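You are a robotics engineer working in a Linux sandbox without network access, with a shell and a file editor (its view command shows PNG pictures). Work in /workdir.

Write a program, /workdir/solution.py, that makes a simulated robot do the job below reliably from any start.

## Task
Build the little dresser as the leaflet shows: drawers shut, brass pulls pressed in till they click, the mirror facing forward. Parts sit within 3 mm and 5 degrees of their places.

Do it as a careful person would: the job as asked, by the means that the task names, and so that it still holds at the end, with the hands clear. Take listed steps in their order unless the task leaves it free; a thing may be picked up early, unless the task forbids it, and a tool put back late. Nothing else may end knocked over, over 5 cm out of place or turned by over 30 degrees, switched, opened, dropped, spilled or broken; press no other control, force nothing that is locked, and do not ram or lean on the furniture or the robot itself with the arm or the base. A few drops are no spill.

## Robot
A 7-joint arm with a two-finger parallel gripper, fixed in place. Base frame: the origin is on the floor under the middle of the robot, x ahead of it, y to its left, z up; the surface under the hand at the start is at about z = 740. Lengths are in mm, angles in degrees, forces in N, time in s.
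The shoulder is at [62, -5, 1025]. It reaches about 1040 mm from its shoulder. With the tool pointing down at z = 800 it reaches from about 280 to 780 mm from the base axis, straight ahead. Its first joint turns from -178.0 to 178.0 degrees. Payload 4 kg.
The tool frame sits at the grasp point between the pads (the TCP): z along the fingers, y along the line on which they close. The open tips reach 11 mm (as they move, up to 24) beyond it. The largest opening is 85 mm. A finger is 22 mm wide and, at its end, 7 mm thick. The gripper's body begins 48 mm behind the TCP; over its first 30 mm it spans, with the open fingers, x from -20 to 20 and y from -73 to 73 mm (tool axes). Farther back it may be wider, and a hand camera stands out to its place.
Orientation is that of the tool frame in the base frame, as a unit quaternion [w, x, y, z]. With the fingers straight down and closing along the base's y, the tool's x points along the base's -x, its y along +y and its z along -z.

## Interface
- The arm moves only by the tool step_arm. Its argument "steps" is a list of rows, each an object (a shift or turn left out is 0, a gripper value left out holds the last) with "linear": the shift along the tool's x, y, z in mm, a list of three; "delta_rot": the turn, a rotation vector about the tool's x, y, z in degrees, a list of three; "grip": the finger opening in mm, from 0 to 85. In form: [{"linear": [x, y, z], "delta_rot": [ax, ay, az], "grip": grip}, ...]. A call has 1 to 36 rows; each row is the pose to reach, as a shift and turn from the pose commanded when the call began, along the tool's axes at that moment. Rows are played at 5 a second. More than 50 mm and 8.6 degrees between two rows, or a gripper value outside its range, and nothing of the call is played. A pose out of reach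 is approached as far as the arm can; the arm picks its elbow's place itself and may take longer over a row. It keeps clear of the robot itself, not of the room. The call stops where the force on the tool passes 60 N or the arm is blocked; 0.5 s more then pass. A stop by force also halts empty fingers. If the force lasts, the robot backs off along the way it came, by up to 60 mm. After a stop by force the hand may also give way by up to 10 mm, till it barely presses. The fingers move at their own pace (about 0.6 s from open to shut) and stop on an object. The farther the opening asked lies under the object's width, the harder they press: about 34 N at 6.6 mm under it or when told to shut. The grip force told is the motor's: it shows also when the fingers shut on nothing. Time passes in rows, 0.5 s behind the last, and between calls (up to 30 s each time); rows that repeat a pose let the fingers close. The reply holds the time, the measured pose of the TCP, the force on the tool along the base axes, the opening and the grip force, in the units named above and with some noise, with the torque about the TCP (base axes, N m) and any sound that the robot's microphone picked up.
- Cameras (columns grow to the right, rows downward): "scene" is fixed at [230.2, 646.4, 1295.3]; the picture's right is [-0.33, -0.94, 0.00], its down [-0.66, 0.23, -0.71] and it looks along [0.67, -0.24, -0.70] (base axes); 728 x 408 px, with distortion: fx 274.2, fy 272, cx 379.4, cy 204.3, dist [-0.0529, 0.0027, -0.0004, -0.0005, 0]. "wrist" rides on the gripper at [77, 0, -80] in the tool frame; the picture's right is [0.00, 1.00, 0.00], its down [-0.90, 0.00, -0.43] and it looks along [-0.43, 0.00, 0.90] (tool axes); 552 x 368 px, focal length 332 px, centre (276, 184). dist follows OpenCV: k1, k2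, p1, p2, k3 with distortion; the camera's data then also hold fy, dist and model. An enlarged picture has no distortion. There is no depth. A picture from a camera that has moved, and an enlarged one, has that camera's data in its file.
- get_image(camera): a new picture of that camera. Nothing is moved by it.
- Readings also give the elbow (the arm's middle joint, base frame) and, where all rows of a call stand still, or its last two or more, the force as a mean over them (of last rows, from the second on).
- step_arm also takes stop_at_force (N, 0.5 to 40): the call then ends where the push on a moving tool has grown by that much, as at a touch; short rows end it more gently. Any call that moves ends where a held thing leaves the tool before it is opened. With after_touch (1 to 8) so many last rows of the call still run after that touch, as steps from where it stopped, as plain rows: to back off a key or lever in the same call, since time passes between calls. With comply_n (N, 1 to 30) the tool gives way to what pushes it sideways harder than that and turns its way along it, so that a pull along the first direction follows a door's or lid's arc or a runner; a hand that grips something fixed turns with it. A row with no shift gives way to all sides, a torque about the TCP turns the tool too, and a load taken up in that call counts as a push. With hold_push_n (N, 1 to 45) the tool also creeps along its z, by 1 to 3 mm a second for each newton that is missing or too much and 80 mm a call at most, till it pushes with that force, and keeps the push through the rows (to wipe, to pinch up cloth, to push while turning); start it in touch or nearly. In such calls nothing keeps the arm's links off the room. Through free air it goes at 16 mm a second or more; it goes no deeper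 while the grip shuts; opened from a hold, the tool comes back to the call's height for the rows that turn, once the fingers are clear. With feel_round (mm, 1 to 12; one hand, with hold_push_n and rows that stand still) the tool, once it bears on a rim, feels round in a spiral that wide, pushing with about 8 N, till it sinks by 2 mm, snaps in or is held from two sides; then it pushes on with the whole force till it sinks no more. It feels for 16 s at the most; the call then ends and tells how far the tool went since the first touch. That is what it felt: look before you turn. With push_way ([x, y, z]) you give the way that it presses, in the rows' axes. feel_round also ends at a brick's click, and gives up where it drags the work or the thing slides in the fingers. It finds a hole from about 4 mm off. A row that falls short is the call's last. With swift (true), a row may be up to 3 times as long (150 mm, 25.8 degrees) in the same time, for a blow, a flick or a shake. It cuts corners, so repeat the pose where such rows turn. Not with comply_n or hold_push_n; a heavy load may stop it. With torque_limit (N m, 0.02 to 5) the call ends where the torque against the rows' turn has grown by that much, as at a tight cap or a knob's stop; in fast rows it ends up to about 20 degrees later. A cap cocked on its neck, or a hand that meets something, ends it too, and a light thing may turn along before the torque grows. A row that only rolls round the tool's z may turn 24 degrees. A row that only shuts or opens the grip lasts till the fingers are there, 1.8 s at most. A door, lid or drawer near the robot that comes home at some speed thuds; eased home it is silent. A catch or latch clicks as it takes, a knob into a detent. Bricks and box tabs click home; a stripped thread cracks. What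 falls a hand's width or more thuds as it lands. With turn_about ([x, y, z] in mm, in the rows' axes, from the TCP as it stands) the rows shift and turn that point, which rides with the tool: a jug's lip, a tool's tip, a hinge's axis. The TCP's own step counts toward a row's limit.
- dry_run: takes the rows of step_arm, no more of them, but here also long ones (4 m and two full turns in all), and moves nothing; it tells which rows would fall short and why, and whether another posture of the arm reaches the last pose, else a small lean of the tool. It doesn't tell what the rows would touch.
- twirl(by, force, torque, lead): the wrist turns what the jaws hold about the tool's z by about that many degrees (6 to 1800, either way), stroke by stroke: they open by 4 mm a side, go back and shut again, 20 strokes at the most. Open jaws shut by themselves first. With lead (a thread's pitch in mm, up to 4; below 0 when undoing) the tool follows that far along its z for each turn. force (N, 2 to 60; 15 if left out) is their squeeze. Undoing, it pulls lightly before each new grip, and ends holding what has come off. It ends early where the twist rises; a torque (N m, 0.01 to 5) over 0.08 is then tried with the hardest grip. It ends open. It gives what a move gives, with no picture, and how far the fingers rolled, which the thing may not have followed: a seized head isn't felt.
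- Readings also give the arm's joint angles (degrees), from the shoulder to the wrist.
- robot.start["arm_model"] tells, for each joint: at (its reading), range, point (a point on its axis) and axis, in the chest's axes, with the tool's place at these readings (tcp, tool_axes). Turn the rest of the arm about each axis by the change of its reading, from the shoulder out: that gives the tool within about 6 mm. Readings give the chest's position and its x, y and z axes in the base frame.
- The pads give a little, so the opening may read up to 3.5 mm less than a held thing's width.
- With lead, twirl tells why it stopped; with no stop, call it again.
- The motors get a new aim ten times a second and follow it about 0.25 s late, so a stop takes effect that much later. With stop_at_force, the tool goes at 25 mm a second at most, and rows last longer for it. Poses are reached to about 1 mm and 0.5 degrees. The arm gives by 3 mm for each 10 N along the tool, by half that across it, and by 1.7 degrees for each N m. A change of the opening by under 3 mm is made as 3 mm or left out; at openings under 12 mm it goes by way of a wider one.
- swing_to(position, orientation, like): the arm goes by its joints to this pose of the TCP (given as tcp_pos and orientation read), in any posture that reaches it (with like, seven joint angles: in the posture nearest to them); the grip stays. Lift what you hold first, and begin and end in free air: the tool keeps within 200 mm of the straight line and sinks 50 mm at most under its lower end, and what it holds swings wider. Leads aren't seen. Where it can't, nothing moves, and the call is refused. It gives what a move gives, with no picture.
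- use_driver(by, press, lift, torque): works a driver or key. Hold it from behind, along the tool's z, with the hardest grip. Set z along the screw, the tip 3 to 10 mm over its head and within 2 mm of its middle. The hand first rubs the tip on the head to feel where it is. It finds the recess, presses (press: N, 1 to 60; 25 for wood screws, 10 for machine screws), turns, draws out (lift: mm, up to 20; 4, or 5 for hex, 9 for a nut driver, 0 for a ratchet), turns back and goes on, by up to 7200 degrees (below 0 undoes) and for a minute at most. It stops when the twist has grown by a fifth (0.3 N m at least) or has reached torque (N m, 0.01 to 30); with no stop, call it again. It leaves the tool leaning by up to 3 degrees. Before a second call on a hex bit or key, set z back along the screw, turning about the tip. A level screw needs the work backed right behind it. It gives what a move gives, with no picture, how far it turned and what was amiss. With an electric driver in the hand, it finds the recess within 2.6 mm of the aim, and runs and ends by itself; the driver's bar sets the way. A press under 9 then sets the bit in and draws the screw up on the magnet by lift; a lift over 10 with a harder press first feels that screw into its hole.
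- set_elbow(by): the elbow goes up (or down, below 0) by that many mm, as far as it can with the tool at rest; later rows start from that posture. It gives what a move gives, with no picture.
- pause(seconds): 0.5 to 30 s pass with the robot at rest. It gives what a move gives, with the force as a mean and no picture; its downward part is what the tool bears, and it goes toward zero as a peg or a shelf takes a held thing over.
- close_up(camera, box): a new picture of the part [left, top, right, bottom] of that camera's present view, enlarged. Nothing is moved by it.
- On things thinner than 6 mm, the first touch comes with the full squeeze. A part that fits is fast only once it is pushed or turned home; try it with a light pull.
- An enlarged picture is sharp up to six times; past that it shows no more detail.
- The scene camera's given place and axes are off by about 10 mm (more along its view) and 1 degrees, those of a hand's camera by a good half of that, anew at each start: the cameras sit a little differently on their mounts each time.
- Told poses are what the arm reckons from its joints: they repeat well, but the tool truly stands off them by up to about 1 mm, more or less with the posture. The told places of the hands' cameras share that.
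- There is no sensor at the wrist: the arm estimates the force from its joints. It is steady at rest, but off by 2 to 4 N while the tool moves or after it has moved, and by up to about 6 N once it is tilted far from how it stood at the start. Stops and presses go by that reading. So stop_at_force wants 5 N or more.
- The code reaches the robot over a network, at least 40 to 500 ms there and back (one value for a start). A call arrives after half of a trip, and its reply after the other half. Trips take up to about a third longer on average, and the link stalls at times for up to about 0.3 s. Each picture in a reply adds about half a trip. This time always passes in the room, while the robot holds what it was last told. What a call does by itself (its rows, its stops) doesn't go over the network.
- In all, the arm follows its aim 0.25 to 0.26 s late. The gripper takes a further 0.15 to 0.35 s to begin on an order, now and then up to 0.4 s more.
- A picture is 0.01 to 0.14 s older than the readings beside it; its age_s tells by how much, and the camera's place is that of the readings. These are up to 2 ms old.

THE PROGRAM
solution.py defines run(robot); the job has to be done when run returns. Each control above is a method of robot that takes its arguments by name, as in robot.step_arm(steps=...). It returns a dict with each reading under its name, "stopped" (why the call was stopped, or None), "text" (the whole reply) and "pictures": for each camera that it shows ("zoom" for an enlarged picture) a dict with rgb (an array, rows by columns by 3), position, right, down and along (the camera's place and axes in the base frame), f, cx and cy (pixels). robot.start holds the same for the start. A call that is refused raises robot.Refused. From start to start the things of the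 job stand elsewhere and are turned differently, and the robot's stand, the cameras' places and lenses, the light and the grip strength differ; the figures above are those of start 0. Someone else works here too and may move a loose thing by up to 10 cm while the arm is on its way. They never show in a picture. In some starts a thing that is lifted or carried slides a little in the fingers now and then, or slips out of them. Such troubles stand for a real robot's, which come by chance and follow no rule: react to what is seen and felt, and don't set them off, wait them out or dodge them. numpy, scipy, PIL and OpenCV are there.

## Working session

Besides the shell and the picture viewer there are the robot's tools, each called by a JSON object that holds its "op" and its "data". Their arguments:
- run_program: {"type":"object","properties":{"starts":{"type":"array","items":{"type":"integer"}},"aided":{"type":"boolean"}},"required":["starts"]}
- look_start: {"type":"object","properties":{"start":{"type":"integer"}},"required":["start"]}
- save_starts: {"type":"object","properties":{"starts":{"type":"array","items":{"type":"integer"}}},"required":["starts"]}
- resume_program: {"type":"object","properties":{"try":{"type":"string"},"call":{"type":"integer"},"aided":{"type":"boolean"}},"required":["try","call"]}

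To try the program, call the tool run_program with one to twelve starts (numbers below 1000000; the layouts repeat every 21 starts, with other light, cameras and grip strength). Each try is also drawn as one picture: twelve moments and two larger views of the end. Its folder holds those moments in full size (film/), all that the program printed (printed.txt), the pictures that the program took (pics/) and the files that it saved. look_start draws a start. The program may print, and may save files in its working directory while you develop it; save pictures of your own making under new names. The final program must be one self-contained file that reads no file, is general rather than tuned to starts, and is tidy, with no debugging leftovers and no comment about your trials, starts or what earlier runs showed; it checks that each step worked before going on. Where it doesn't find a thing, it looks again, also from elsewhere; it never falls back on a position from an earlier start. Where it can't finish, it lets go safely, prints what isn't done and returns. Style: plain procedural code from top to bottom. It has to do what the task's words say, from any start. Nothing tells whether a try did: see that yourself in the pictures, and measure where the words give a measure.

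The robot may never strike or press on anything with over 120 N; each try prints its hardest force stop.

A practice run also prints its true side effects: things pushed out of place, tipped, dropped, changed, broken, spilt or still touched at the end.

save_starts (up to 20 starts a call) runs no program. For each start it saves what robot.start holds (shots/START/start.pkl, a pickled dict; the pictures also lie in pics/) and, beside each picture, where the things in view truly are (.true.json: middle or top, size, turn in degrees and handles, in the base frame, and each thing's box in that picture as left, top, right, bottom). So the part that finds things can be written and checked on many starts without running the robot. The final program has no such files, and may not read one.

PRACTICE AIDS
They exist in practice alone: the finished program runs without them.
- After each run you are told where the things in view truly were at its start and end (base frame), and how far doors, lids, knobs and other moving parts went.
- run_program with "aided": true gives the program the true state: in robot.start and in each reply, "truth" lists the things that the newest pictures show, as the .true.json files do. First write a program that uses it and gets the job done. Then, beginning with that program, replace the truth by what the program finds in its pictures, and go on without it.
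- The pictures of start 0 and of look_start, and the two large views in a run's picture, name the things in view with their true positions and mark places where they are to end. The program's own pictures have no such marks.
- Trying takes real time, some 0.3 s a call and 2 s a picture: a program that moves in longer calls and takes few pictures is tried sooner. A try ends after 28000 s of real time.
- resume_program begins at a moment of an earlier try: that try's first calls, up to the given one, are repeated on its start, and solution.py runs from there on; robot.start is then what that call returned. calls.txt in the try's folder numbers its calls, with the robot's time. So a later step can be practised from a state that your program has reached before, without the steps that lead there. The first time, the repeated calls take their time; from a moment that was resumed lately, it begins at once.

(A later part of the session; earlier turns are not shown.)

```bash
cd /workdir && wc -l src/*.py && cat src/a_head.py src/b_parts.py src/c_arm.py
```

```text
   72 src/a_head.py
  107 src/b_parts.py
  297 src/c_arm.py
  414 src/d_sight.py
  164 src/dd_loose.py
  138 src/e_round.py
  405 src/f_plan.py
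  378 src/g_job.py
 1975 total
"""Builds the little dresser from its kit, step by step as the leaflet shows.

Every thing of the kit has a model made of boxes.  The hand camera finds the things by their
colours and measures them by their edges; the same boxes keep the arm's ways clear.
Lengths are in mm, angles in degrees, forces in N.  A pose is a 4x4 matrix.
"""
from copy import deepcopy
from functools import cache
from itertools import product
from types import SimpleNamespace

import cv2
import numpy as np
from scipy.optimize import least_squares
from scipy.spatial.transform import Rotation


class Trouble(Exception):
    """A step could not be done."""


# ---------------------------------------------------------------- poses

def pose(shift=(0, 0, 0), turn=(0, 0, 0)):
    """The pose with this shift and rotation vector."""
    result = np.eye(4)
    result[:3, :3] = cv2.Rodrigues(np.radians(np.asarray(turn, float)))[0]
    result[:3, 3] = shift
    return result


def shift(x=0, y=0, z=0):
    return pose((x, y, z))


def turn(x=0, y=0, z=0):
    return pose(turn=(x, y, z))


def inverse(frame):
    return np.linalg.inv(frame)


def apply(frame, points):
    return np.asarray(points, float) @ frame[:3, :3].T + frame[:3, 3]


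def offset(start, end):
    """The shift and rotation vector, in the axes of `start`, that lead from there to `end`."""
    step = inverse(start) @ end
    return np.r_[step[:3, 3], Rotation.from_matrix(step[:3, :3]).as_rotvec(degrees=True)]


def moved(frame, by):
    return frame @ pose(by[:3], by[3:])


def apart(start, end):
    """The distance and the angle between two poses."""
    by = offset(start, end)
    return np.linalg.norm(by[:3]), np.linalg.norm(by[3:])


def bearing(vector):
    return np.degrees(np.arctan2(vector[1], vector[0]))


def downward(heading=0, lean=0):
    """Fingers down, the camera's side towards `heading`, the tips swung that way by `lean`."""
    return turn(z=heading) @ turn(x=180) @ turn(y=lean)


# ---------------------------------------------------------------- the kit

GREY, GREEN, RED, PALE, PURPLE, BRASS, GLASS = range(7)


def block(x0, x1, y0, y1, z0, z1, colour, holes=()):
    """A box less its holes, as rows of x0, x1, y0, y1, z0, z1 and colour."""
    boxes = [[*sorted((x0, x1)), *sorted((y0, y1)), z0, z1, colour]]
    for hole in holes:
        hole = np.sort(np.reshape(hole, (3, 2))).ravel()
        rest = []
        for box in boxes:
            if any(hole[i] >= box[i + 1] or hole[i + 1] <= box[i] for i in (0, 2, 4)):
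                rest.append(box)
                continue
            for i in (4, 2, 0):
                if hole[i] > box[i]:
                    rest.append(box[:i + 1] + [hole[i]] + box[i + 2:])
                    box[i] = hole[i]
                if hole[i + 1] < box[i + 1]:
                    rest.append(box[:i] + [hole[i + 1]] + box[i + 1:])
                    box[i + 1] = hole[i + 1]
        boxes = rest
    return boxes


def rod(radius, y0, y1, colour):
    """A round rod along y, as a stack of boxes."""
    levels = radius * np.array([-1, -0.82, -0.45, 0.45, 0.82, 1])
    return [[-half, half, y0, y1, low, high, colour] for low, high, half
            in zip(levels, levels[1:], radius * np.array([0.4, 0.77, 1, 0.77, 0.4]))]


def side_panel(inward):
    return (block(-5, 5, -56, 64, 0, 128, RED, [(0, 6 * inward, 50.3, 57.3, -1, 129)])
            + block(-5, 5, -48, 48, -14, 0, RED) + block(-5, 5, -38, 38, 128, 133, RED)
            + block(-3, 3, -36, 36, 133, 135, RED)
            + block(5 * inward, 12 * inward, -53.5, 47, 37, 42, PALE)
            + block(5 * inward, 12 * inward, -53.5, 47, 79, 84, PALE))


# In a part's own frame x runs along the dresser's width, y to its back and z up.
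BOXES = {kind: np.array(boxes, float) for kind, boxes in {
    "plinth": block(-108, 108, -70, 70, -20, 0, GREEN,
                    [(x - 5.5, x + 5.5, -48.5, 48.5, -15, 1) for x in (-90.25, 90.25)]),
    "left side": side_panel(1),
    "right side": side_panel(-1),
    "back": block(-89.5, 89.5, -3, 3, 0, 127, PALE),
    "drawer": block(-93.7, 93.7, -9, 0, 0, 40, RED) + block(-78, 78, 0, 97, 0, 4, PURPLE)
    + block(-84, 84, 0, 103, 0, 32.4, PALE, [(-78, 78, -1, 97, -1, 33)]),
    "top": block(-105.8, 105.8, -69, 69, 0, 20, RED,
                 [(x - 6.5, x + 6.5, 30.5, 43.5, 8, 21) for x in (-70, 70)])
    + block(-43, 43, -11, 11, 20, 36, PURPLE),
    "pull": rod(8, -14, 0, BRASS) + block(-2.7, 2.7, 0, 8, -2.7, 2.7, BRASS),
    "post": block(-6, 6, -6, 6, 0, 84, RED)
    + block(-6, 6, -7.5, -3.5, 83, 98, RED) + block(-6, 6, 3.5, 7.5, 83, 98, RED),
    "mirror": block(-61, 61, -4, 4, 0, 100, RED, [(-53, 53, -5, -3, 8, 92)])
    + block(-53, 53, -4, -3, 8, 92, GLASS)
    + block(-79, -61, -3, 3, 56, 68, BRASS) + block(61, 79, -3, 3, 56, 68, BRASS),
    "rack": block(-120, 120, -98, 98, 0, 20, PALE,
                  [(x - half, x + half, -93, 93, 6, 21)
                   for x, half in ((96, 5.85), (32, 5.85), (-32, 4), (-96, 5))]),
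    "post holder": block(-45, 45, -20, 20, 0, 16, PALE,
                         [(x - 6.9, x + 6.9, -6.9, 6.9, 4, 17) for x in (-25, 25)]),
    "pull holder": block(-60, 60, -18, 18, 0, 12, PALE,
                         [(x - 8.35, x + 8.35, -12, 3.3, 7, 13) for x in (-40, 0, 40)]),
    "leaflet": block(-210, 210, 0, 12, 0, 297, GREY) + block(50, 148, -1, 0, 18, 83, RED)
    + block(-128, -78, -1, 0, 22, 65, RED) + block(-185, -120, -1, 0, 210, 238, GREEN),
}.items()}

# How the things that stand free rest on the table.
RESTING = {"plinth": shift(z=22), "leaflet": shift(z=7) @ turn(x=-30)}

# Where the parts wait in their stands, and where they go on the plinth.
STOCK = {
    "rack": {"right side": shift(96, -2, 20), "left side": shift(32, -2, 20),
             "back": pose((-32, 0, 6), (0, 0, 90)), "mirror": pose((-96, 0, 6), (0, 0, 90))},
    "post holder": {"post 1": shift(-25, 0, 4), "post 2": shift(25, 0, 4)},
    "pull holder": {"pull 1": shift(-40, 3, 15), "pull 2": shift(0, 3, 15),
                    "pull 3": shift(40, 3, 15)},
}
LEVELS = (0, 42, 84)
PLACES = {"plinth": np.eye(4), "left side": shift(x=-90.25), "right side": shift(x=90.25),
          "back": shift(y=53.8), "top": shift(z=128), "mirror": shift(0, 37, 164),
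          "post 1": shift(-70, 37, 136), "post 2": shift(70, 37, 136),
          **{f"drawer {i + 1}": shift(0, -56, z) for i, z in enumerate(LEVELS)},
          **{f"pull {i + 1}": shift(0, -65, z + 20) for i, z in enumerate(LEVELS)}}


def kind_of(name):
    return name.rstrip(" 123")


def boxes_of(name):
    return BOXES[kind_of(name)]


def corners_of(name, frame=np.eye(4)):
    """The corners of a thing's bounding box."""
    boxes = boxes_of(name)
    return apply(frame, list(product(*zip(boxes[:, 0:6:2].min(0), boxes[:, 1:6:2].max(0)))))


def middle_of(name, frame=np.eye(4)):
    return corners_of(name, frame).mean(0)


# ---------------------------------------------------------------- the arm and its ways

UPPER_ARM, FOREARM, HAND = 420.8, 314.4, 309.5
LOWEST = np.array([-175, -126, -175, 12, -175, -117, -175])
HIGHEST = np.array([175, 126, 175, 145, 175, 117, 175])
MAST = np.array([-110, 175])
SWIVELS = np.arange(-80.0, 81, 10)
MOUNT = shift(77, 0, -80) @ turn(y=-25.5) @ turn(z=90)

state = SimpleNamespace()


def begin(robot):
    """Sets up what the program knows at the start."""
    state.robot = robot
    state.reply = robot.start
    state.aim = measured()
    state.opening = 85
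    state.shoulder = np.array(robot.start["chest position"]) + (60, 0, 0)
    state.table = 740.0
    state.camera_error = np.eye(4)
    state.unseen = 220
    state.poses = {}
    state.riders = {"plinth": {}, **deepcopy(STOCK)}
    state.stances = {name: np.eye(4) for name in PLACES}
    state.lost = {}
    state.sounds = ""
    state.held = None
    state.random = np.random.default_rng(0)


def measured():
    w, x, y, z = state.reply["orientation"]
    return pose(state.reply["tcp_pos"], Rotation.from_quat((x, y, z, w)).as_rotvec(degrees=True))


def tips(opening):
    """How far the finger tips stand out beyond the TCP."""
    return np.sqrt(57.15 ** 2 - (opening / 2 - 5.5) ** 2) - 32.7


@cache
def hand_boxes(opening):
    pad, tip = opening / 2, tips(opening)
    boxes = (block(-20, 20, -73, 73, -78, tip - 62, GREY) + block(-30, 30, -66, 66, -100, -78, GREY)
             + block(-38, 38, -38, 38, -160, -100, GREY) + block(-46, 46, -46, 46, -355, -160, GREY)
             + block(0, 88, -46, 46, -170, -128, GREY) + block(-56, -30, -22, 22, -122, -80, GREY))
    for side in (-1, 1):
        boxes += (block(-11, 11, side * pad, side * (pad + 8), tip - 20, tip, GREY)
                  + block(-13.5, 13.5, side * pad, side * (pad + 20), tip - 38, tip - 20, GREY)
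                  + block(-19.5, 19.5, side * pad, side * min(pad + 42, 74), tip - 62, tip - 38, GREY))
    return np.array(boxes + block(38, 100, -22, 22, -115, -68, GREY))


def about(axis, angles):
    return Rotation.from_euler(axis, np.reshape(angles, (-1, 1))).as_matrix()


def links(joints):
    """The axes of the upper arm and of the forearm for rows of joint angles."""
    q = np.radians(np.atleast_2d(joints)).T
    upper = about("z", q[0]) @ about("y", q[1])
    return upper, upper @ about("z", -q[2]) @ about("y", q[3])


def tool_at(joints):
    """The tool's poses for rows of joint angles."""
    q = np.radians(np.atleast_2d(joints)).T
    upper, fore = links(joints)
    hand = fore @ about("z", -q[4]) @ about("y", q[5]) @ about("z", np.pi - q[6])
    tools = np.tile(np.eye(4), (len(hand), 1, 1))
    tools[:, :3, :3] = hand
    tools[:, :3, 3] = state.shoulder + (UPPER_ARM * upper + FOREARM * fore + HAND * hand)[:, :, 2]
    return tools


def off_mast(joints):
    """How far the arm's middle line stays from the mast on the robot's stand."""
    upper, fore = links(joints)
    elbow = UPPER_ARM * upper[:, None, :2, 2]
    shares = np.linspace(0, 1, 9)[:, None]
    line = np.concatenate([shares * elbow, elbow + shares * FOREARM * fore[:, None, :2, 2]], 1)
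    return np.linalg.norm(line - MAST, axis=2).min(1)


def joints_for(tool):
    """The joint angles for a pose, a row for each swivel, and their margins to the limits."""
    wrist = tool[:3, 3] - HAND * tool[:3, 2] - state.shoulder
    bend = (wrist @ wrist - UPPER_ARM ** 2 - FOREARM ** 2) / (2 * UPPER_ARM * FOREARM)
    q3 = np.radians(SWIVELS)
    q4 = np.full(len(q3), np.arccos(np.clip(bend, -1, 1)))
    x, y = FOREARM * np.sin(q4) * np.cos(q3), -FOREARM * np.sin(q4) * np.sin(q3)
    z = UPPER_ARM + FOREARM * np.cos(q4)
    out = np.sqrt(np.maximum(x ** 2 + z ** 2 - wrist[2] ** 2, 0))
    q2 = np.arctan2(out, wrist[2]) - np.arctan2(x, z)
    q1 = np.arctan2(wrist[1], wrist[0]) - np.arctan2(y, out)
    shoulder = np.degrees([q1, q2, q3, q4]).T
    hand = links(shoulder)[1].transpose(0, 2, 1) @ tool[:3, :3]
    q5 = -np.arctan2(hand[:, 1, 2], hand[:, 0, 2])
    q6 = np.arccos(np.clip(hand[:, 2, 2], -1, 1))
    q7 = np.arctan2(hand[:, 2, 1], hand[:, 2, 0])
    joints = np.c_[shoulder, np.degrees([q5, q6, q7]).T]
    margin = np.minimum.reduce([np.minimum(joints - LOWEST, HIGHEST - joints).min(1), joints[:, 5],
                                (out - 100) / 4, (off_mast(joints) - 90) / 2])
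    return joints, margin - 30 * max(bend - 1, 0)


def posture(*tools):
    """The joint angles for the first pose, in the swivel that suits all the poses, and its ease."""
    joints, margins = zip(*(joints_for(tool) for tool in tools))
    ease = np.minimum(np.min(margins, 0), 25) - 0.08 * np.abs(SWIVELS)
    ease[np.ptp(joints, axis=0).max(1) > 120] = -99
    best = ease.argmax()
    return joints[0][best], ease[best]


def solids(frames, boxes):
    """The middles, axes and half sizes of the boxes at each of the frames."""
    frames = np.reshape(frames, (-1, 4, 4))
    low, high = boxes[:, 0:6:2], boxes[:, 1:6:2]
    middles = (low + high) / 2 @ frames[:, :3, :3].transpose(0, 2, 1) + frames[:, None, :3, 3]
    return (middles.reshape(-1, 3), np.repeat(frames[:, :3, :3], len(boxes), 0),
            np.tile((high - low) / 2, (len(frames), 1)))


def joined(*many):
    """Several sets of solids as one."""
    return [np.concatenate(column) for column in zip(*many)]


def obstacles(without=()):
    """The table, the robot's foot and all known things but the held one."""
    fixed = block(*(state.shoulder[[0, 0, 1, 1]] + (-60, 60, -60, 60)), 0, 1090, GREY)
    if "table" not in without:
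        fixed += block(-2000, 2000, -2000, 2000, 0, state.table + state.unseen, GREY)
    return joined(solids(np.eye(4), np.array(fixed)),
                  *(solids(frame, boxes_of(name)) for name, frame in state.poses.items()
                    if name != state.held and name not in without))


def clearance(frames, boxes, others):
    """For each frame, how far the boxes stay from the other solids; told up to 40 mm."""
    middle, axes, half = solids(frames, boxes)
    gaps = np.full(len(middle), 40.0)
    local = np.einsum("ijk,jkl->ijl", middle[:, None] - others[0], others[1])
    rough = np.linalg.norm(np.maximum(np.abs(local) - others[2], 0), axis=2)
    i, j = np.nonzero(rough - np.linalg.norm(half, axis=1)[:, None] < 40)
    own = axes[i].transpose(0, 2, 1) @ others[1][j]
    plain = np.broadcast_to(np.eye(3), own.shape)
    across = np.cross(own[:, :, None], plain[:, None]).reshape(-1, 9, 3)
    across[np.linalg.norm(across, axis=2) < 1e-3] = (0, 0, 1)
    across /= np.linalg.norm(across, axis=2, keepdims=True)
    ways = np.concatenate([own, plain, across], 1)
    room = (np.abs(ways @ local[i, j, :, None]) - np.abs(ways) @ others[2][j, :, None]
            - np.abs(ways @ own.transpose(0, 2, 1)) @ half[i, :, None])
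    np.minimum.at(gaps, i, room.max((1, 2)))
    return gaps.reshape(-1, len(boxes)).min(1)


def room_along(tools, others):
    """The clearance of the hand and of what it holds at each of these poses."""
    gaps = clearance(tools, hand_boxes(state.opening), others)
    if state.held:
        gaps = np.minimum(gaps, clearance(tools @ state.grasp, boxes_of(state.held), others))
    return gaps


def lose(name, frame):
    """Notes that a part is missing, and where it last was."""
    state.lost[name] = middle_of(name, frame)
    for table in (state.poses, state.stances, *state.riders.values()):
        table.pop(name, None)


def heed(reply, aim):
    """Takes in the reply to a move; tells whether the move ran to its end."""
    state.reply = reply
    state.sounds += str(reply.get("heard", ""))
    state.aim = measured() if reply["stopped"] else aim
    if state.held and (reply["gripper_width"] < state.hold.width - 4.5
                       or "left the tool" in str(reply["stopped"])):
        name, state.held = state.held, None
        lose(name, state.aim @ state.grasp)
        raise Trouble(f"the {name} slipped out of the fingers")
    return not reply["stopped"]


def settle():
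    heed(state.robot.pause(seconds=0.6), state.aim)


def grip(opening):
    """Opens or shuts the fingers with the tool at rest; tells how wide they stand then."""
    heed(state.robot.step_arm(steps=3 * [{"grip": opening}]), state.aim)
    state.opening = max(opening, state.reply["gripper_width"])
    return state.reply["gripper_width"]


def follow(tools, **options):
    """Moves the tool through these poses, one a row; tells whether nothing stopped it."""
    for first in range(0, len(tools), 33):
        batch = list(tools[first:first + 33])
        steps = [offset(state.aim, tool) for tool in batch + 2 * batch[-1:]]
        rows = [{"linear": list(by[:3]), "delta_rot": list(by[3:])} for by in steps]
        if not heed(state.robot.step_arm(steps=rows, **options), batch[-1]):
            return False
    return True


def slide(goal, pace=20.0, **options):
    """Moves the tool straight to a pose, `pace` mm a row; tells whether nothing stopped it."""
    by = offset(state.aim, goal)
    count = int(max(np.linalg.norm(by[:3]) / pace, np.linalg.norm(by[3:]) / 4) + 1)
    return follow([moved(state.aim, by * (i + 1) / count) for i in range(count)], **options)


def creep(goal, force, pace=2.0):
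    """Moves straight and slowly till the tool is there or meets this force; tells what is left."""
    slide(goal, pace, stop_at_force=force)
    return apart(measured(), goal)[0]


def waypoint(tool, height, reach):
    """The pose raised to a height and drawn in to a reach."""
    result = tool.copy()
    out = tool[:2, 3] - state.shoulder[:2]
    result[:2, 3] -= out * max(1 - reach / np.linalg.norm(out), 0)
    result[2, 3] = max(tool[2, 3], height)
    return result


def route(start, end):
    """Postures that lead from one to the other, as clear of all things as can be."""
    others = obstacles()
    ends = tool_at([start, end])
    gaps = room_along(ends, others)
    routes = [[start, end]]
    for height, reach in product((930, 1000, 1070, 1140, 1210), (800, 600, 500, 420)):
        raised = []
        for joints, tool in zip((start, end), ends):
            options, margins = joints_for(waypoint(tool, height, reach))
            cost = np.abs(options - joints).max(1) - 3 * np.minimum(margins, 10)
            raised.append([options[cost.argmin()]] if margins[cost.argmin()] > 3 else [])
        routes += [[start, *raised[0], *raised[1], end]] if all(raised) else []
        routes += [[start, *one, end] for one in raised if one]
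    routes += [[start, np.r_[(start[0] + end[0]) / 2, 20, 0, 80, 0, 70, (start[6] + end[6]) / 2], end]]
    routes.sort(key=lambda way: np.linalg.norm(np.diff(way, axis=0), axis=1).sum())
    best, best_share = None, 0.1
    for way in routes:
        path = np.concatenate([np.linspace(a, b, int(np.abs(b - a).max() / 2.5) + 3)
                               for a, b in zip(way, way[1:])])
        if off_mast(path).min() < min(88, off_mast(start)[0] - 5):
            continue
        tools = tool_at(path)
        gone = np.linalg.norm(tools[:, None, :3, 3] - ends[:, :3, 3], axis=2)
        need = np.clip((0.7 * gaps + 0.15 * gone).min(1), 3, 35)
        share = (room_along(tools, others) / need).min()
        if share > best_share:
            best, best_share = way, share
        if share >= 1:
            break
    return best


def swing(tool, joints):
    """Moves to a nearby pose by the joints, or else straight."""
    x, y, z, w = Rotation.from_matrix(tool[:3, :3]).as_quat()
    try:
        reply = state.robot.swing_to(position=list(tool[:3, 3]), orientation=[w, x, y, z],
                                     like=list(joints))
        arrived = heed(reply, tool)
    except state.robot.Refused:
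        arrived = slide(tool)
    if not arrived:
        raise Trouble(f"the arm was stopped on its way: {state.reply['stopped']}")


def travel(goal, *later):
    """Takes the tool through free air to a pose, in a posture that also reaches the later ones.

    Tells whether there was a clear way.
    """
    end, ease = posture(goal, *later)
    way = route(np.array(state.reply["joint angles"]), end) if ease > 0 else None
    if way is None:
        return False
    stops = []
    for a, b in zip(way, way[1:]):
        count = int(np.ceil(np.abs((b - a) / (40, 30, 40, 40, 40, 40, 90)).max() - 0.05))
        stops += list(np.linspace(a, b, count + 1)[1:])
    for joints in stops[:-1]:
        swing(tool_at(joints)[0], joints)
    swing(goal, end)
    settle()
    return True
```

{"op": "run_program", "data": {"starts": [28,29], "aided": true}}

```text
start 28: the program ran to its end; ended at 708 s after 269 calls; force stops 0; side effects: none; picture: runs/020_start28/film.png
truly, at the start (base frame, mm): dresser plinth middle [518.0, 188.0, 751.0], turned 175.0 degrees; left dresser side middle [570.0, 404.0, 821.0], turned -82.0 degrees; right dresser side middle [578.0, 348.0, 821.0], turned -82.0 degrees; back panel middle [558.0, 474.0, 810.0], turned 8.0 degrees; little drawer middle [360.0, -43.0, 760.0], turned -89.0 degrees; little drawer middle [506.0, -28.0, 760.0], turned -90.0 degrees; little drawer middle [385.0, -289.0, 760.0], turned 179.0 degrees; dresser top middle [344.0, 483.0, 758.0], turned -97.0 degrees; mirror post middle [587.0, -166.0, 793.0], turned -123.0 degrees; mirror post middle [560.0, -208.0, 793.0], turned -123.0 degrees; framed mirror middle [550.0, 534.0, 796.0], turned 8.0 degrees; brass pull middle [677.0, 63.0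, 755.0], turned -104.0 degrees; brass pull middle [667.0, 25.0, 755.0], turned -104.0 degrees; brass pull middle [657.0, -14.0, 755.0], turned -104.0 degrees; knob holder middle [667.0, 25.0, 746.0], turned -104.0 degrees
truly, at the end (base frame, mm): dresser plinth middle [518.0, 188.0, 751.0], turned 175.0 degrees; left dresser side middle [604.0, 177.0, 822.0], turned 175.0 degrees; right dresser side middle [431.0, 191.0, 822.0], turned 175.0 degrees; back panel middle [514.0, 134.0, 825.0], turned 175.0 degrees; little drawer middle [520.0, 197.0, 866.0], turned 175.0 degrees; little drawer middle [520.0, 197.0, 782.0], turned 175.0 degrees; little drawer middle [519.0, 197.0, 824.0], turned 175.0 degrees; dresser top middle [518.0, 187.0, 908.0], turned 175.0 degrees; mirror post middle [587.0, -166.0, 793.0], turned -123.0 degrees; mirror post middle [560.0, -208.0, 793.0], turned -123.0 degrees; framed mirror middle [550.0, 534.0, 796.0], turned 8.0 degrees; brass pull middle [557.0, 29.0, 748.0], turned -113.0 degrees; brass pull middle [667.0, 25.0, 755.0], turned -104.0 degrees; brass pull middle [657.0, -14.0, 755.0], turned -104.0 degrees; post holder middle [573.0, -187.0, 748.0], turned -123.0 degrees; knob holder middle [667.0, 25.0, 746.0], turned -104.0 degrees
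At the pull 1: the fingers missed the pull 1.
At the pull 1: the dresser is not to be found.
At the pull 1: the dresser is not to be found.
At the pull 1: the dresser is not to be found.
At the pull 1: the dresser is not to be found.
At the pull 1: the dresser is not to be found.
At the pull 1: the dresser is not to be found.
At the pull 1: the dresser is not to be found.
At the pull 1: the dresser is not to be found.
At the pull 1: the dresser is not to be found.
At the pull 1: the dresser is not to be found.
FAILED at pull 1 Trouble('the pull 1 could not be put in')
calls 269 real 966 s

start 29: the program ran to its end; ended at 625 s after 258 calls; force stops 0; side effects: none; picture: runs/020_start29/film.png
truly, at the start (base frame, mm): dresser plinth middle [566.0, 59.0, 751.0], turned 176.0 degrees; left dresser side middle [586.0, 248.0, 821.0], turned -84.0 degrees; right dresser side middle [592.0, 191.0, 821.0], turned -84.0 degrees; back panel middle [576.0, 319.0, 810.0], turned 6.0 degrees; little drawer middle [340.0, -138.0, 760.0], turned -83.0 degrees; little drawer middle [490.0, -193.0, 760.0], turned -87.0 degrees; little drawer middle [388.0, -384.0, 760.0], turned 168.0 degrees; dresser top middle [367.0, 287.0, 758.0], turned -100.0 degrees; mirror post middle [696.0, -311.0, 793.0], turned -124.0 degrees; mirror post middle [668.0, -352.0, 793.0], turned -124.0 degrees; framed mirror middle [570.0, 378.0, 796.0], turned 6.0 degrees; brass pull middle [671.0, -143.0, 755.0], turned -113.0 degrees; brass pull middle [655.0, -180.0, 755.0], turned -113.0 degrees; brass pull middle [640.0, -217.0, 755.0], turned -113.0 degrees; panel rack middle [580.0, 283.0, 750.0], turned -84.0 degrees; dresser leaflet middle [830.0, 52.0, 873.0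], turned -92.0 degrees
truly, at the end (base frame, mm): dresser plinth middle [566.0, 59.0, 751.0], turned 176.0 degrees; left dresser side middle [480.0, 69.0, 822.0], turned -4.0 degrees; little drawer middle [565.0, 50.0, 866.0], turned -4.0 degrees; little drawer middle [567.0, 50.0, 782.0], turned -4.0 degrees; little drawer middle [566.0, 50.0, 824.0], turned -4.0 degrees; dresser top middle [566.0, 60.0, 908.0], turned -4.0 degrees; mirror post middle [696.0, -311.0, 793.0], turned -124.0 degrees; mirror post middle [668.0, -352.0, 793.0], turned -124.0 degrees; framed mirror middle [570.0, 378.0, 796.0], turned 6.0 degrees; brass pull middle [581.0, -82.0, 748.0], turned 49.0 degrees; brass pull middle [655.0, -180.0, 755.0], turned -113.0 degrees; brass pull middle [640.0, -217.0, 755.0], turned -113.0 degrees; knob holder middle [655.0, -180.0, 746.0], turned -113.0 degrees; post holder middle [682.0, -331.0, 748.0], turned -124.0 degrees
At the pull 1: the fingers missed the pull 1.
At the pull 1: the dresser is not to be found.
At the pull 1: the dresser is not to be found.
At the pull 1: the dresser is not to be found.
At the pull 1: the dresser is not to be found.
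At the pull 1: the dresser is not to be found.
At the pull 1: the dresser is not to be found.
At the pull 1: the dresser is not to be found.
At the pull 1: the dresser is not to be found.
At the pull 1: the dresser is not to be found.
At the pull 1: the dresser is not to be found.
FAILED at pull 1 Trouble('the pull 1 could not be put in')
calls 258 real 769 s
```

```bash
cd /workdir && cat src/f_plan.py
```

```text
# ---------------------------------------------------------------- holds

HOVER = 75


def hold_of(tool, width, opening, cost):
    """The tool's pose in a part's frame, how thick the part is there, and the hold's drawbacks."""
    return SimpleNamespace(tool=tool, width=width, opening=opening, cost=cost)


def top_holds(width, opening, spot, heading, alongs, leans, foot=None):
    """Holds from above, from either end of a part.

    The camera should see the part's near `foot`: how far out and how high that is, and how far
    out the camera has to be for it.
    """
    found = []
    for end, along, lean in product((0, 180), alongs, leans):
        tool = shift(x=along, z=spot[2]) @ downward(0, lean)
        cost = 0.08 * abs(along) + 0.12 * abs(lean)
        if foot:
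            camera = tool @ MOUNT
            _, down, ahead = apply(inverse(camera), (foot[0], 0, foot[1]))
            cost += min(max(foot[2] - camera[0, 3], 0)
                        + 2 * max(-np.degrees(down / ahead) - 27, 0), 20)
        found.append(hold_of(shift(*spot[:2]) @ turn(z=heading + end) @ tool, width, opening, cost))
    return found


def pull_holds():
    """Holds on a pull's head in which the pads end just behind the pin and just over the table."""
    found = []
    for lean in (20, 24, 28, 32):
        tool = downward(-90, -lean)
        fore, rear = apply(tool, [(-11, 0, tips(16)), (11, 0, tips(16))])
        found.append(hold_of(shift(y=-1.2 - fore[1], z=-7 - rear[2]) @ tool, 16, 26, 0.4 * lean - 8))
    return found


def handling(holds, lift, hosts, looks, way=(0, 0, 1), turns=((0, 0, 0),)):
    """How a part is put in.

    It comes free of its stand after `lift`.  `hosts` tells which parts take it in, and at which
    of its points.  It goes home against `way`, with a look at each of the distances in `looks`,
    the last just before it enters.  It sits the same after each of the `turns`.
    """
    return SimpleNamespace(holds=holds, lift=lift, hosts=hosts, looks=looks, way=np.array(way),
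                           turns=[turn(*by) for by in turns])


LEANS = range(-40, 41, 5)
EITHER_WAY = ((0, 0, 0), (0, 0, 180))
SIDE = handling(top_holds(10, 26, (0, 4, 128), 90, range(-20, 31, 10), LEANS, (60, 0, 78)),
                14, {"plinth": (0, 0, 0)}, (50, 19))
HANDLING = {
    "left side": SIDE, "right side": SIDE,
    "back": handling(top_holds(6, 34, (0, 0, 120), 0, range(20, 61, 10), LEANS, (89.5, 0, 107)),
                     14, {"left side": (-89.5, 0, 128), "right side": (89.5, 0, 128)}, (168, 133),
                     turns=EITHER_WAY),
    "drawer": handling(top_holds(9, 25, (0, -4.5, 35), 0, range(-20, 21, 10), LEANS[3:-3], (80, 32, 0)),
                       40, {"left side": (-85, 0, 16), "right side": (85, 0, 16)}, (109, 109), (0, -1, 0)),
    "top": handling(top_holds(22, 40, (0, 0, 46), 0, (0,), (0,)),
                    20, {"left side": (-90, 0, 4), "right side": (90, 0, 4)}, (42, 12)),
    "pull": handling(pull_holds(), 10, {"drawer": (0, 0, 0)}, (30, 12), (0, -1, 0),
                     [(0, roll, 0) for roll in (0, -20, 20, -40, 40)]),
    "post": handling(top_holds(12, 26, (0, 0, 92), 90, (0,), LEANS, (7.5, 0, 30)),
                     12, {"top": (0, 0, 12)}, (48, 17), turns=EITHER_WAY),
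    "mirror": handling(top_holds(8, 30, (0, 0, 100), 0, range(0, 46, 9), LEANS, (66, 0, 84)),
                       14, {"post 1": (-70, 0, 70), "post 2": (70, 0, 70)}, (104, 75, 19)),
}


def side_pinches(inward):
    return [(-5, 5, -56, 64, 0, 133, 0), (-5, 5, -38, 38, 128, 133, 1),
            (*sorted((5 * inward, 12 * inward)), -53.5, 47, 37, 84, 2)]


# Where else the fingers can pinch a part: boxes, each with the axis along which they close.
PINCHES = {
    "left side": side_pinches(1), "right side": side_pinches(-1),
    "back": [(-89.5, 89.5, -3, 3, 0, 127, 1)],
    "drawer": [(-93.7, 93.7, -9, 0, 0, 40, 1), (-78, 78, 97, 103, 4, 32, 1),
               (-84, -78, 0, 97, 4, 32, 0), (78, 84, 0, 97, 4, 32, 0)],
    "top": [(-40, 40, -11, 11, 20, 34, 1), (-105.8, 105.8, -69, 69, 0, 20, 2)],
    "pull": [(-8, 8, -13, -1, -1.6, 1.6, 0), (-2.5, 2.5, -14, 8, -2.5, 2.5, 1)],
    "post": [(-6, 6, -6, 6, 35, 83, 0), (-6, 6, -6, 6, 35, 80, 1)],
    "mirror": [(-61, 61, -4, 4, 0, 100, 1), (-79, -61, -3, 3, 56, 68, 2), (61, 79, -3, 3, 56, 68, 2)],
}


@cache
def hand_corners(opening):
    return np.concatenate([list(product(*box[:6].reshape(3, 2))) for box in hand_boxes(opening)])


def pinches(name, frame):
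    """All sorts of holds by which the fingers could take a part as it lies."""
    around = joined(solids(frame, boxes_of(name)), obstacles(without=[name]))
    found = []
    for *box, axis in PINCHES[kind_of(name)]:
        low, high = np.reshape(box, (3, 2)).T
        width = high[axis] - low[axis]
        opening = min(width + 14, 85)
        site = pose((low + high) / 2, ((0, 0, 90), (0, 0, 0), (90, 0, 0))[axis])
        half = np.abs((high - low) @ site[:3, :3]) / 2
        face = (np.arange(1500)[:, None] * (0.7549, 0, 0.5698) % 1 * 2 - 1) * half * (1, 0, 1)
        corners = hand_corners(width)
        for angle, flip in product(range(0, 360, 8), (0, 180)):
            base = site @ turn(y=angle) @ turn(z=flip)
            if (frame @ base)[2, 2] > -0.2:
                continue
            x, _, z = apply(inverse(base) @ site, face).T
            weight = apply(inverse(base), middle_of(name))[::2]
            lowest = apply(frame @ base, corners)[:, 2].min() - state.table
            options = []
            for side, depth in product(np.linspace(x.min() - 7, x.max() + 7, 15), (4, 6, 9, 13, 18, 24)):
                strip = np.abs(x - side) < 11
                tip = z[strip].min() + depth if strip.any() else -999
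                covered = strip & (z < tip) & (z > tip - 34)
                area = 4 * half[0] * half[2] * covered.mean()
                step = np.array([side, 0, tip - tips(width)])
                if area > 15 and lowest + (frame @ base)[2, :3] @ step > 0.8:
                    patch = np.array([x[covered].mean(), z[covered].mean()])
                    rim = min(11 - abs(patch[0] - side), tip - patch[1])
                    options.append(hold_of(base @ shift(*step), width, opening, 150 / area + 12 / rim
                                           + 0.7 * np.linalg.norm(patch - weight) / np.sqrt(area)))
            if options:
                tools = np.array([frame @ hold.tool for hold in options])
                gaps = np.minimum(*(clearance(tools, hand_boxes(by), around) for by in (opening, width + 4)))
                for hold, gap in zip(options, gaps):
                    hold.cost += 3 * max(1.5 - gap, 0)
                found += sorted((hold for hold, gap in zip(options, gaps) if gap > 0.4),
                                key=lambda hold: hold.cost)[:7:2]
    return found


# ---------------------------------------------------------------- places

STEPS = ("right side", "left side", "back", "drawer 1", "drawer 2", "drawer 3", "top",
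         "pull 1", "pull 2", "pull 3", "post 1", "post 2", "mirror")

SLOTS = [pose((x, 0, 6), (0, 0, yaw)) for x in (96, 32, -32, -96) for yaw in (0, 180)]
HOLES = [pose((x, 0, 4), (0, 0, yaw)) for x in (-25, 25) for yaw in (0, 90, 180, 270)]
SIDE_RESTS = ("rack", SLOTS, [(turn(), 0), (turn(x=-90), 25), (turn(x=180), 45)])

# Where a part can be set down, and how it can be turned there, with the cost of that.
RESTS = {
    "left side": SIDE_RESTS, "right side": SIDE_RESTS,
    "back": ("rack", SLOTS, [(turn(z=90) @ turn(y=by), 25 * (by % 180 > 0)) for by in (0, 90, 180, 270)]),
    "mirror": ("rack", SLOTS, [(turn(z=90) @ turn(y=by), cost)
                               for by, cost in ((0, 0), (72.2, 25), (-72.2, 25), (180, 45))]),
    "post": ("post holder", HOLES, [(turn(), 0)]),
    "drawer": (None, None, [(turn(), 0), *((turn(y=90 * side) @ turn(z=-5.4 * side), 40) for side in (-1, 1))]),
    "top": (None, None, [(turn(), 0)]),
    "pull": (None, None, [(turn(y=roll), 0) for roll in (0, 180)]),
}


def stand_of(name):
    """The thing that the part waits in or sits on, or else the part itself."""
    return next((stand for stand, riders in state.riders.items() if name in riders), name)


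def move_to_stand(name, stand, frame):
    """Notes that a part has left the stand that it was in, and where it is now."""
    state.riders.get(stand_of(name), {}).pop(name, None)
    if stand:
        state.riders[stand][name] = None
    note(name, frame)


def straightened(name):
    """A part's pose between the fingers: one that leans a little in its stand stands up."""
    stance = state.stances.get(name)
    return state.poses[name] if stance is None else upright(state.poses[name] @ inverse(stance)) @ stance


def tidied(name, frame):
    """Of the poses in which a back or a pull looks just the same, the most upright one."""
    middle = shift(*middle_of(name) * (1, 0, 1))
    step = {"back": 180, "pull": 0.5}.get(kind_of(name), 360)
    return max((frame @ middle @ turn(y=by) @ inverse(middle) for by in np.arange(0, 360, step)),
               key=lambda same: same[2, 2])


def hosts_of(name):
    hosts = HANDLING[kind_of(name)].hosts
    return {name.replace("pull", host) if host == "drawer" else host: at for host, at in hosts.items()}


def place_of(name):
    """Where a part belongs, going by where the parts that take it in truly stand."""
    place = upright(state.poses["plinth"]) @ PLACES[name]
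    points = np.array([apply(inverse(place) @ state.poses[host] @ inverse(PLACES[host]) @ PLACES[name], at)
                       for host, at in hosts_of(name).items()])
    miss = (points - list(hosts_of(name).values())).mean(0)
    miss[2] = state.table + 22 + PLACES[name][2, 3] - place[2, 3] if "pull" in name else miss[2]
    return place @ pose(miss, (0, 0, bearing(points[-1] - points[0])))


def on_way_in(name, out):
    """The part's pose `out` mm before its place; a drawer floats midway between its runners."""
    return place_of(name) @ shift(*(out * HANDLING[kind_of(name)].way + (0, 0, 2.2 * ("drawer" in name))))


def lane_of(name):
    """The part's poses on its way in, from the first look on; a drawer comes down into its lane."""
    frames = [on_way_in(name, out) for out in np.linspace(HANDLING[kind_of(name)].looks[0], 0, 5)]
    return np.array([shift(z=60) @ frames[0]] * ("drawer" in name) + frames)


def free_spots(name, stance):
    """Some roomy places on the table, not far from a part, where it can stand in this way."""
    hull = cv2.convexHull(np.float32(state.outline))
    low, high = state.outline.min(0), state.outline.max(0)
    frames = np.array([pose((x, y, state.table), (0, 0, yaw)) for x, y, yaw in product(
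        np.arange(low[0], high[0], 35), np.arange(low[1], high[1], 35), range(0, 360, 30))])
    corners = corners_of(name, stance)
    frames = frames[[all(cv2.pointPolygonTest(hull, tuple(point[:2]), True) > 10
                         for point in apply(frame, 0.3 * corners)) for frame in frames]]
    others = obstacles(without=[name, "table"])
    if "drawer 3" not in state.riders["plinth"]:
        lane = upright(state.poses["plinth"]) @ shift(y=-120)
        others = joined(others, solids(lane, np.array(block(-100, 100, -60, 60, -20, 100, GREY))))
    room = clearance(frames, np.c_[corners.min(0) - 40, corners.max(0) + 40].reshape(1, 6), others) + 40
    worth = room - np.linalg.norm(frames[:, :3, 3] - middle_of(name, state.poses[name]), axis=1) / 15
    worth[room < 12] = -np.inf
    chosen = []
    while len(chosen) < 70 and worth.max() > -np.inf:
        distance = np.linalg.norm(frames[:, :3, 3] - frames[worth.argmax(), :3, 3], axis=1)
        chosen += list(frames[(distance == 0) & (worth > -np.inf)])
        worth[distance < 80] = -np.inf
    return chosen


def rests_of(name):
    """The places where a part can be set down, in groups by how it is turned there."""
    stand, sockets, turns = RESTS[kind_of(name)]
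    others = obstacles(without=[name])
    groups, spots = [], None
    for rotation, cost in turns:
        points = np.concatenate([apply(rotation, list(product(*box[:6].reshape(3, 2))))
                                 for box in boxes_of(name)])
        stance = shift(0, -middle_of(name, rotation)[1], -points[:, 2].min()) @ rotation
        if stand:
            spots = [upright(state.poses[stand]) @ socket for socket in sockets]
            room = clearance(shift(z=3) @ spots @ stance, boxes_of(name), others)
        else:
            spots = spots if spots and not cost else free_spots(name, stance)
            room = np.full(len(spots), 3)
        groups.append([SimpleNamespace(stand=stand, stance=stance, frame=spot @ stance,
                                       merit=-cost - 2 * max(2 - gap, 0), upright=not cost)
                       for spot, gap in zip(spots, room) if gap > 0.3])
    return [group for group in groups if group]


# ---------------------------------------------------------------- planning

HOPELESS = -150


def picking(name, frame, hold):
    """The tool's poses above a part, on it, and with the part lifted."""
    tool = frame @ hold.tool
    return [tool @ shift(z=-HOVER), tool, shift(z=HANDLING[kind_of(name)].lift + 20) @ tool]


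def merit_of(tools, hold, others):
    """How easily and how clear of the other things the hand gets to these poses; 0 at best."""
    ease = posture(*tools)[1]
    if ease < 1:
        return ease - 200
    room = min(clearance(np.array(tools), hand_boxes(hold.opening), others).min(),
               clearance(tools[1], hand_boxes(hold.width), others)[0])
    return min(ease, 12) - 12 + 2 * (min(room, 5) - 5) - 200 * (room < 0.3)


def ways_in(name, source):
    """The holds and turns with which a part can be put into its place, best first."""
    how = HANDLING[kind_of(name)]
    others, own = obstacles(without=[source, *in_the_way(name)]), solids(np.eye(4), boxes_of(name))
    lane = lane_of(name)
    found = []
    for hold, spin in product(how.holds, how.turns):
        tools = lane @ spin @ hold.tool
        if clearance(hold.tool, hand_boxes(0)[-1:], own)[0] > 3:
            merit = merit_of([*tools, tools[-1] @ shift(z=-HOVER)], hold, others)
            found.append(SimpleNamespace(merit=merit - hold.cost - 6 * abs(spin[0, 2]), hold=hold, spin=spin))
    return sorted(found, key=lambda way: -way.merit)


def straight_plan(name, frame, ways, others):
    """The best way to take a part from this pose straight to its place."""
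    best = SimpleNamespace(merit=-999)
    for way in ways:
        if way.merit < max(best.merit, HOPELESS):
            break
        merit = way.merit + merit_of(picking(name, frame, way.hold), way.hold, others)
        if merit > best.merit:
            best = SimpleNamespace(merit=merit, hold=way.hold, spin=way.spin, rest=None)
    return best


def detour(name, ways=None, hold=None):
    """The best way to set a part down so that it can then be taken in one of these ways.

    With a hold, the part is in the fingers already.
    """
    frame = state.poses[name] if hold else straightened(name)
    others = obstacles(without=[name])
    takes = [(0, hold)] if hold else [
        (merit_of(picking(name, frame, one), one, others) - one.cost, one)
        for one in pinches(name, frame) + ([] if "pull" in name else HANDLING[kind_of(name)].holds)]
    pairs = []
    for rests in rests_of(name):
        if not rests[0].upright and np.allclose(rests[0].stance, state.stances.get(name, 0)):
            continue
        for rest in rests if ways else ():
            rest.merit += (straight_plan(name, tidied(name, rest.frame), ways, others) if rest.upright
                           else ways[0]).merit
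        rests.sort(key=lambda rest: -rest.merit)
        for merit, one in takes:
            tools = np.array([frame, rests[0].frame]) @ one.tool
            leans = np.degrees(np.arccos(-0.999 * tools[:, 2, 2]))
            if (merit > HOPELESS and leans[1] < 88
                    and apply(tools[1], hand_corners(one.width))[:, 2].min() > state.table + 0.3):
                pairs.append((merit - 5 - leans @ leans / 700, one, rests))
    best = SimpleNamespace(merit=-999)
    pairs.sort(key=lambda pair: -pair[0] - pair[2][0].merit)
    for count, (merit, one, rests) in enumerate(pairs):
        if count > 12 and best.merit > pairs[0][0] + pairs[0][2][0].merit - 10 - count / 10:
            break
        for rest in rests:
            if merit + rest.merit > max(best.merit, HOPELESS):
                total = merit + rest.merit + merit_of(picking(name, rest.frame, one), one, others)
                if total > best.merit:
                    best = SimpleNamespace(merit=total, hold=one, rest=rest)
    return best


def lane_gaps(name):
    """How far each of the things that stand free is from a part on its way in."""
    lane, built = lane_of(name), ["plinth", *state.riders["plinth"]]
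    return {other: clearance(lane, boxes_of(name), solids(frame, boxes_of(other))).min()
            for other, frame in state.poses.items() if other not in built and other != state.held}


def in_the_way(name):
    """The loose parts that have to be set aside before this one can go in."""
    return [other for other, gap in lane_gaps(name).items()
            if gap < 6 and other in STEPS and stand_of(other) == other]


def like_parts(name):
    return [part for part in STEPS if kind_of(part) == kind_of(name) and stand_of(part) != "plinth"]


def give_name(name, source):
    """Swaps the names of two like parts."""
    for table in (state.poses, state.stances, *state.riders.values()):
        table.update({b: table.pop(a) for a, b in {name: source, source: name}.items() if a in table})


def plan(name):
    """Which part to move next on the way to having this one in its place, and how."""
    blocking = in_the_way(name)
    sources = like_parts(name)
    sources = ([part for part in sources if part in blocking]
               or [part for part in sources if part not in state.stances] or sources)
    for other in blocking:
        if other != sources[0]:
            aside = detour(other)
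            if aside.merit > HOPELESS or lane_gaps(name)[other] < 2.5:
                return other, aside
    ways = ways_in(name, sources[0])
    plans = [(part, straight_plan(part, straightened(part), ways, obstacles(without=[part])))
             for part in sources]
    if max(one.merit for _, one in plans) < ways[0].merit - 20:
        for part in sources:
            plans.append((part, detour(part, ways)))
            if plans[-1][1].merit > ways[0].merit - 40:
                break
    source, best = max(plans, key=lambda entry: entry[1].merit)
    give_name(name, source)
    return name, best


def choose_front():
    """The plinth is the same from both sides: makes that one the front which suits the arm."""
    poses, riders = state.poses, state.riders
    merits = {}
    for flip in (0, 180):
        state.poses, state.riders = deepcopy((poses, riders))
        note("plinth", poses["plinth"] @ turn(z=flip))
        merits[flip] = 0
        for name in STEPS:
            ways, blocking = ways_in(name, name), in_the_way(name)
            gap = min(gap for other, gap in lane_gaps(name).items() if other not in blocking)
            merits[flip] += min(gap - 8, 0) - 200 * (gap < 2) + max(
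                ways[0].merit - 20, straight_plan(name, straightened(name), ways, obstacles([name])).merit)
            merits[flip] -= 15 * (name == "drawer 1") * max(len(blocking) - any("drawer" in b for b in blocking), 0)
            move_to_stand(name, "plinth", place_of(name))
    state.poses, state.riders = poses, riders
    note("plinth", poses["plinth"] @ turn(z=max(merits, key=merits.get)))
    return merits
```

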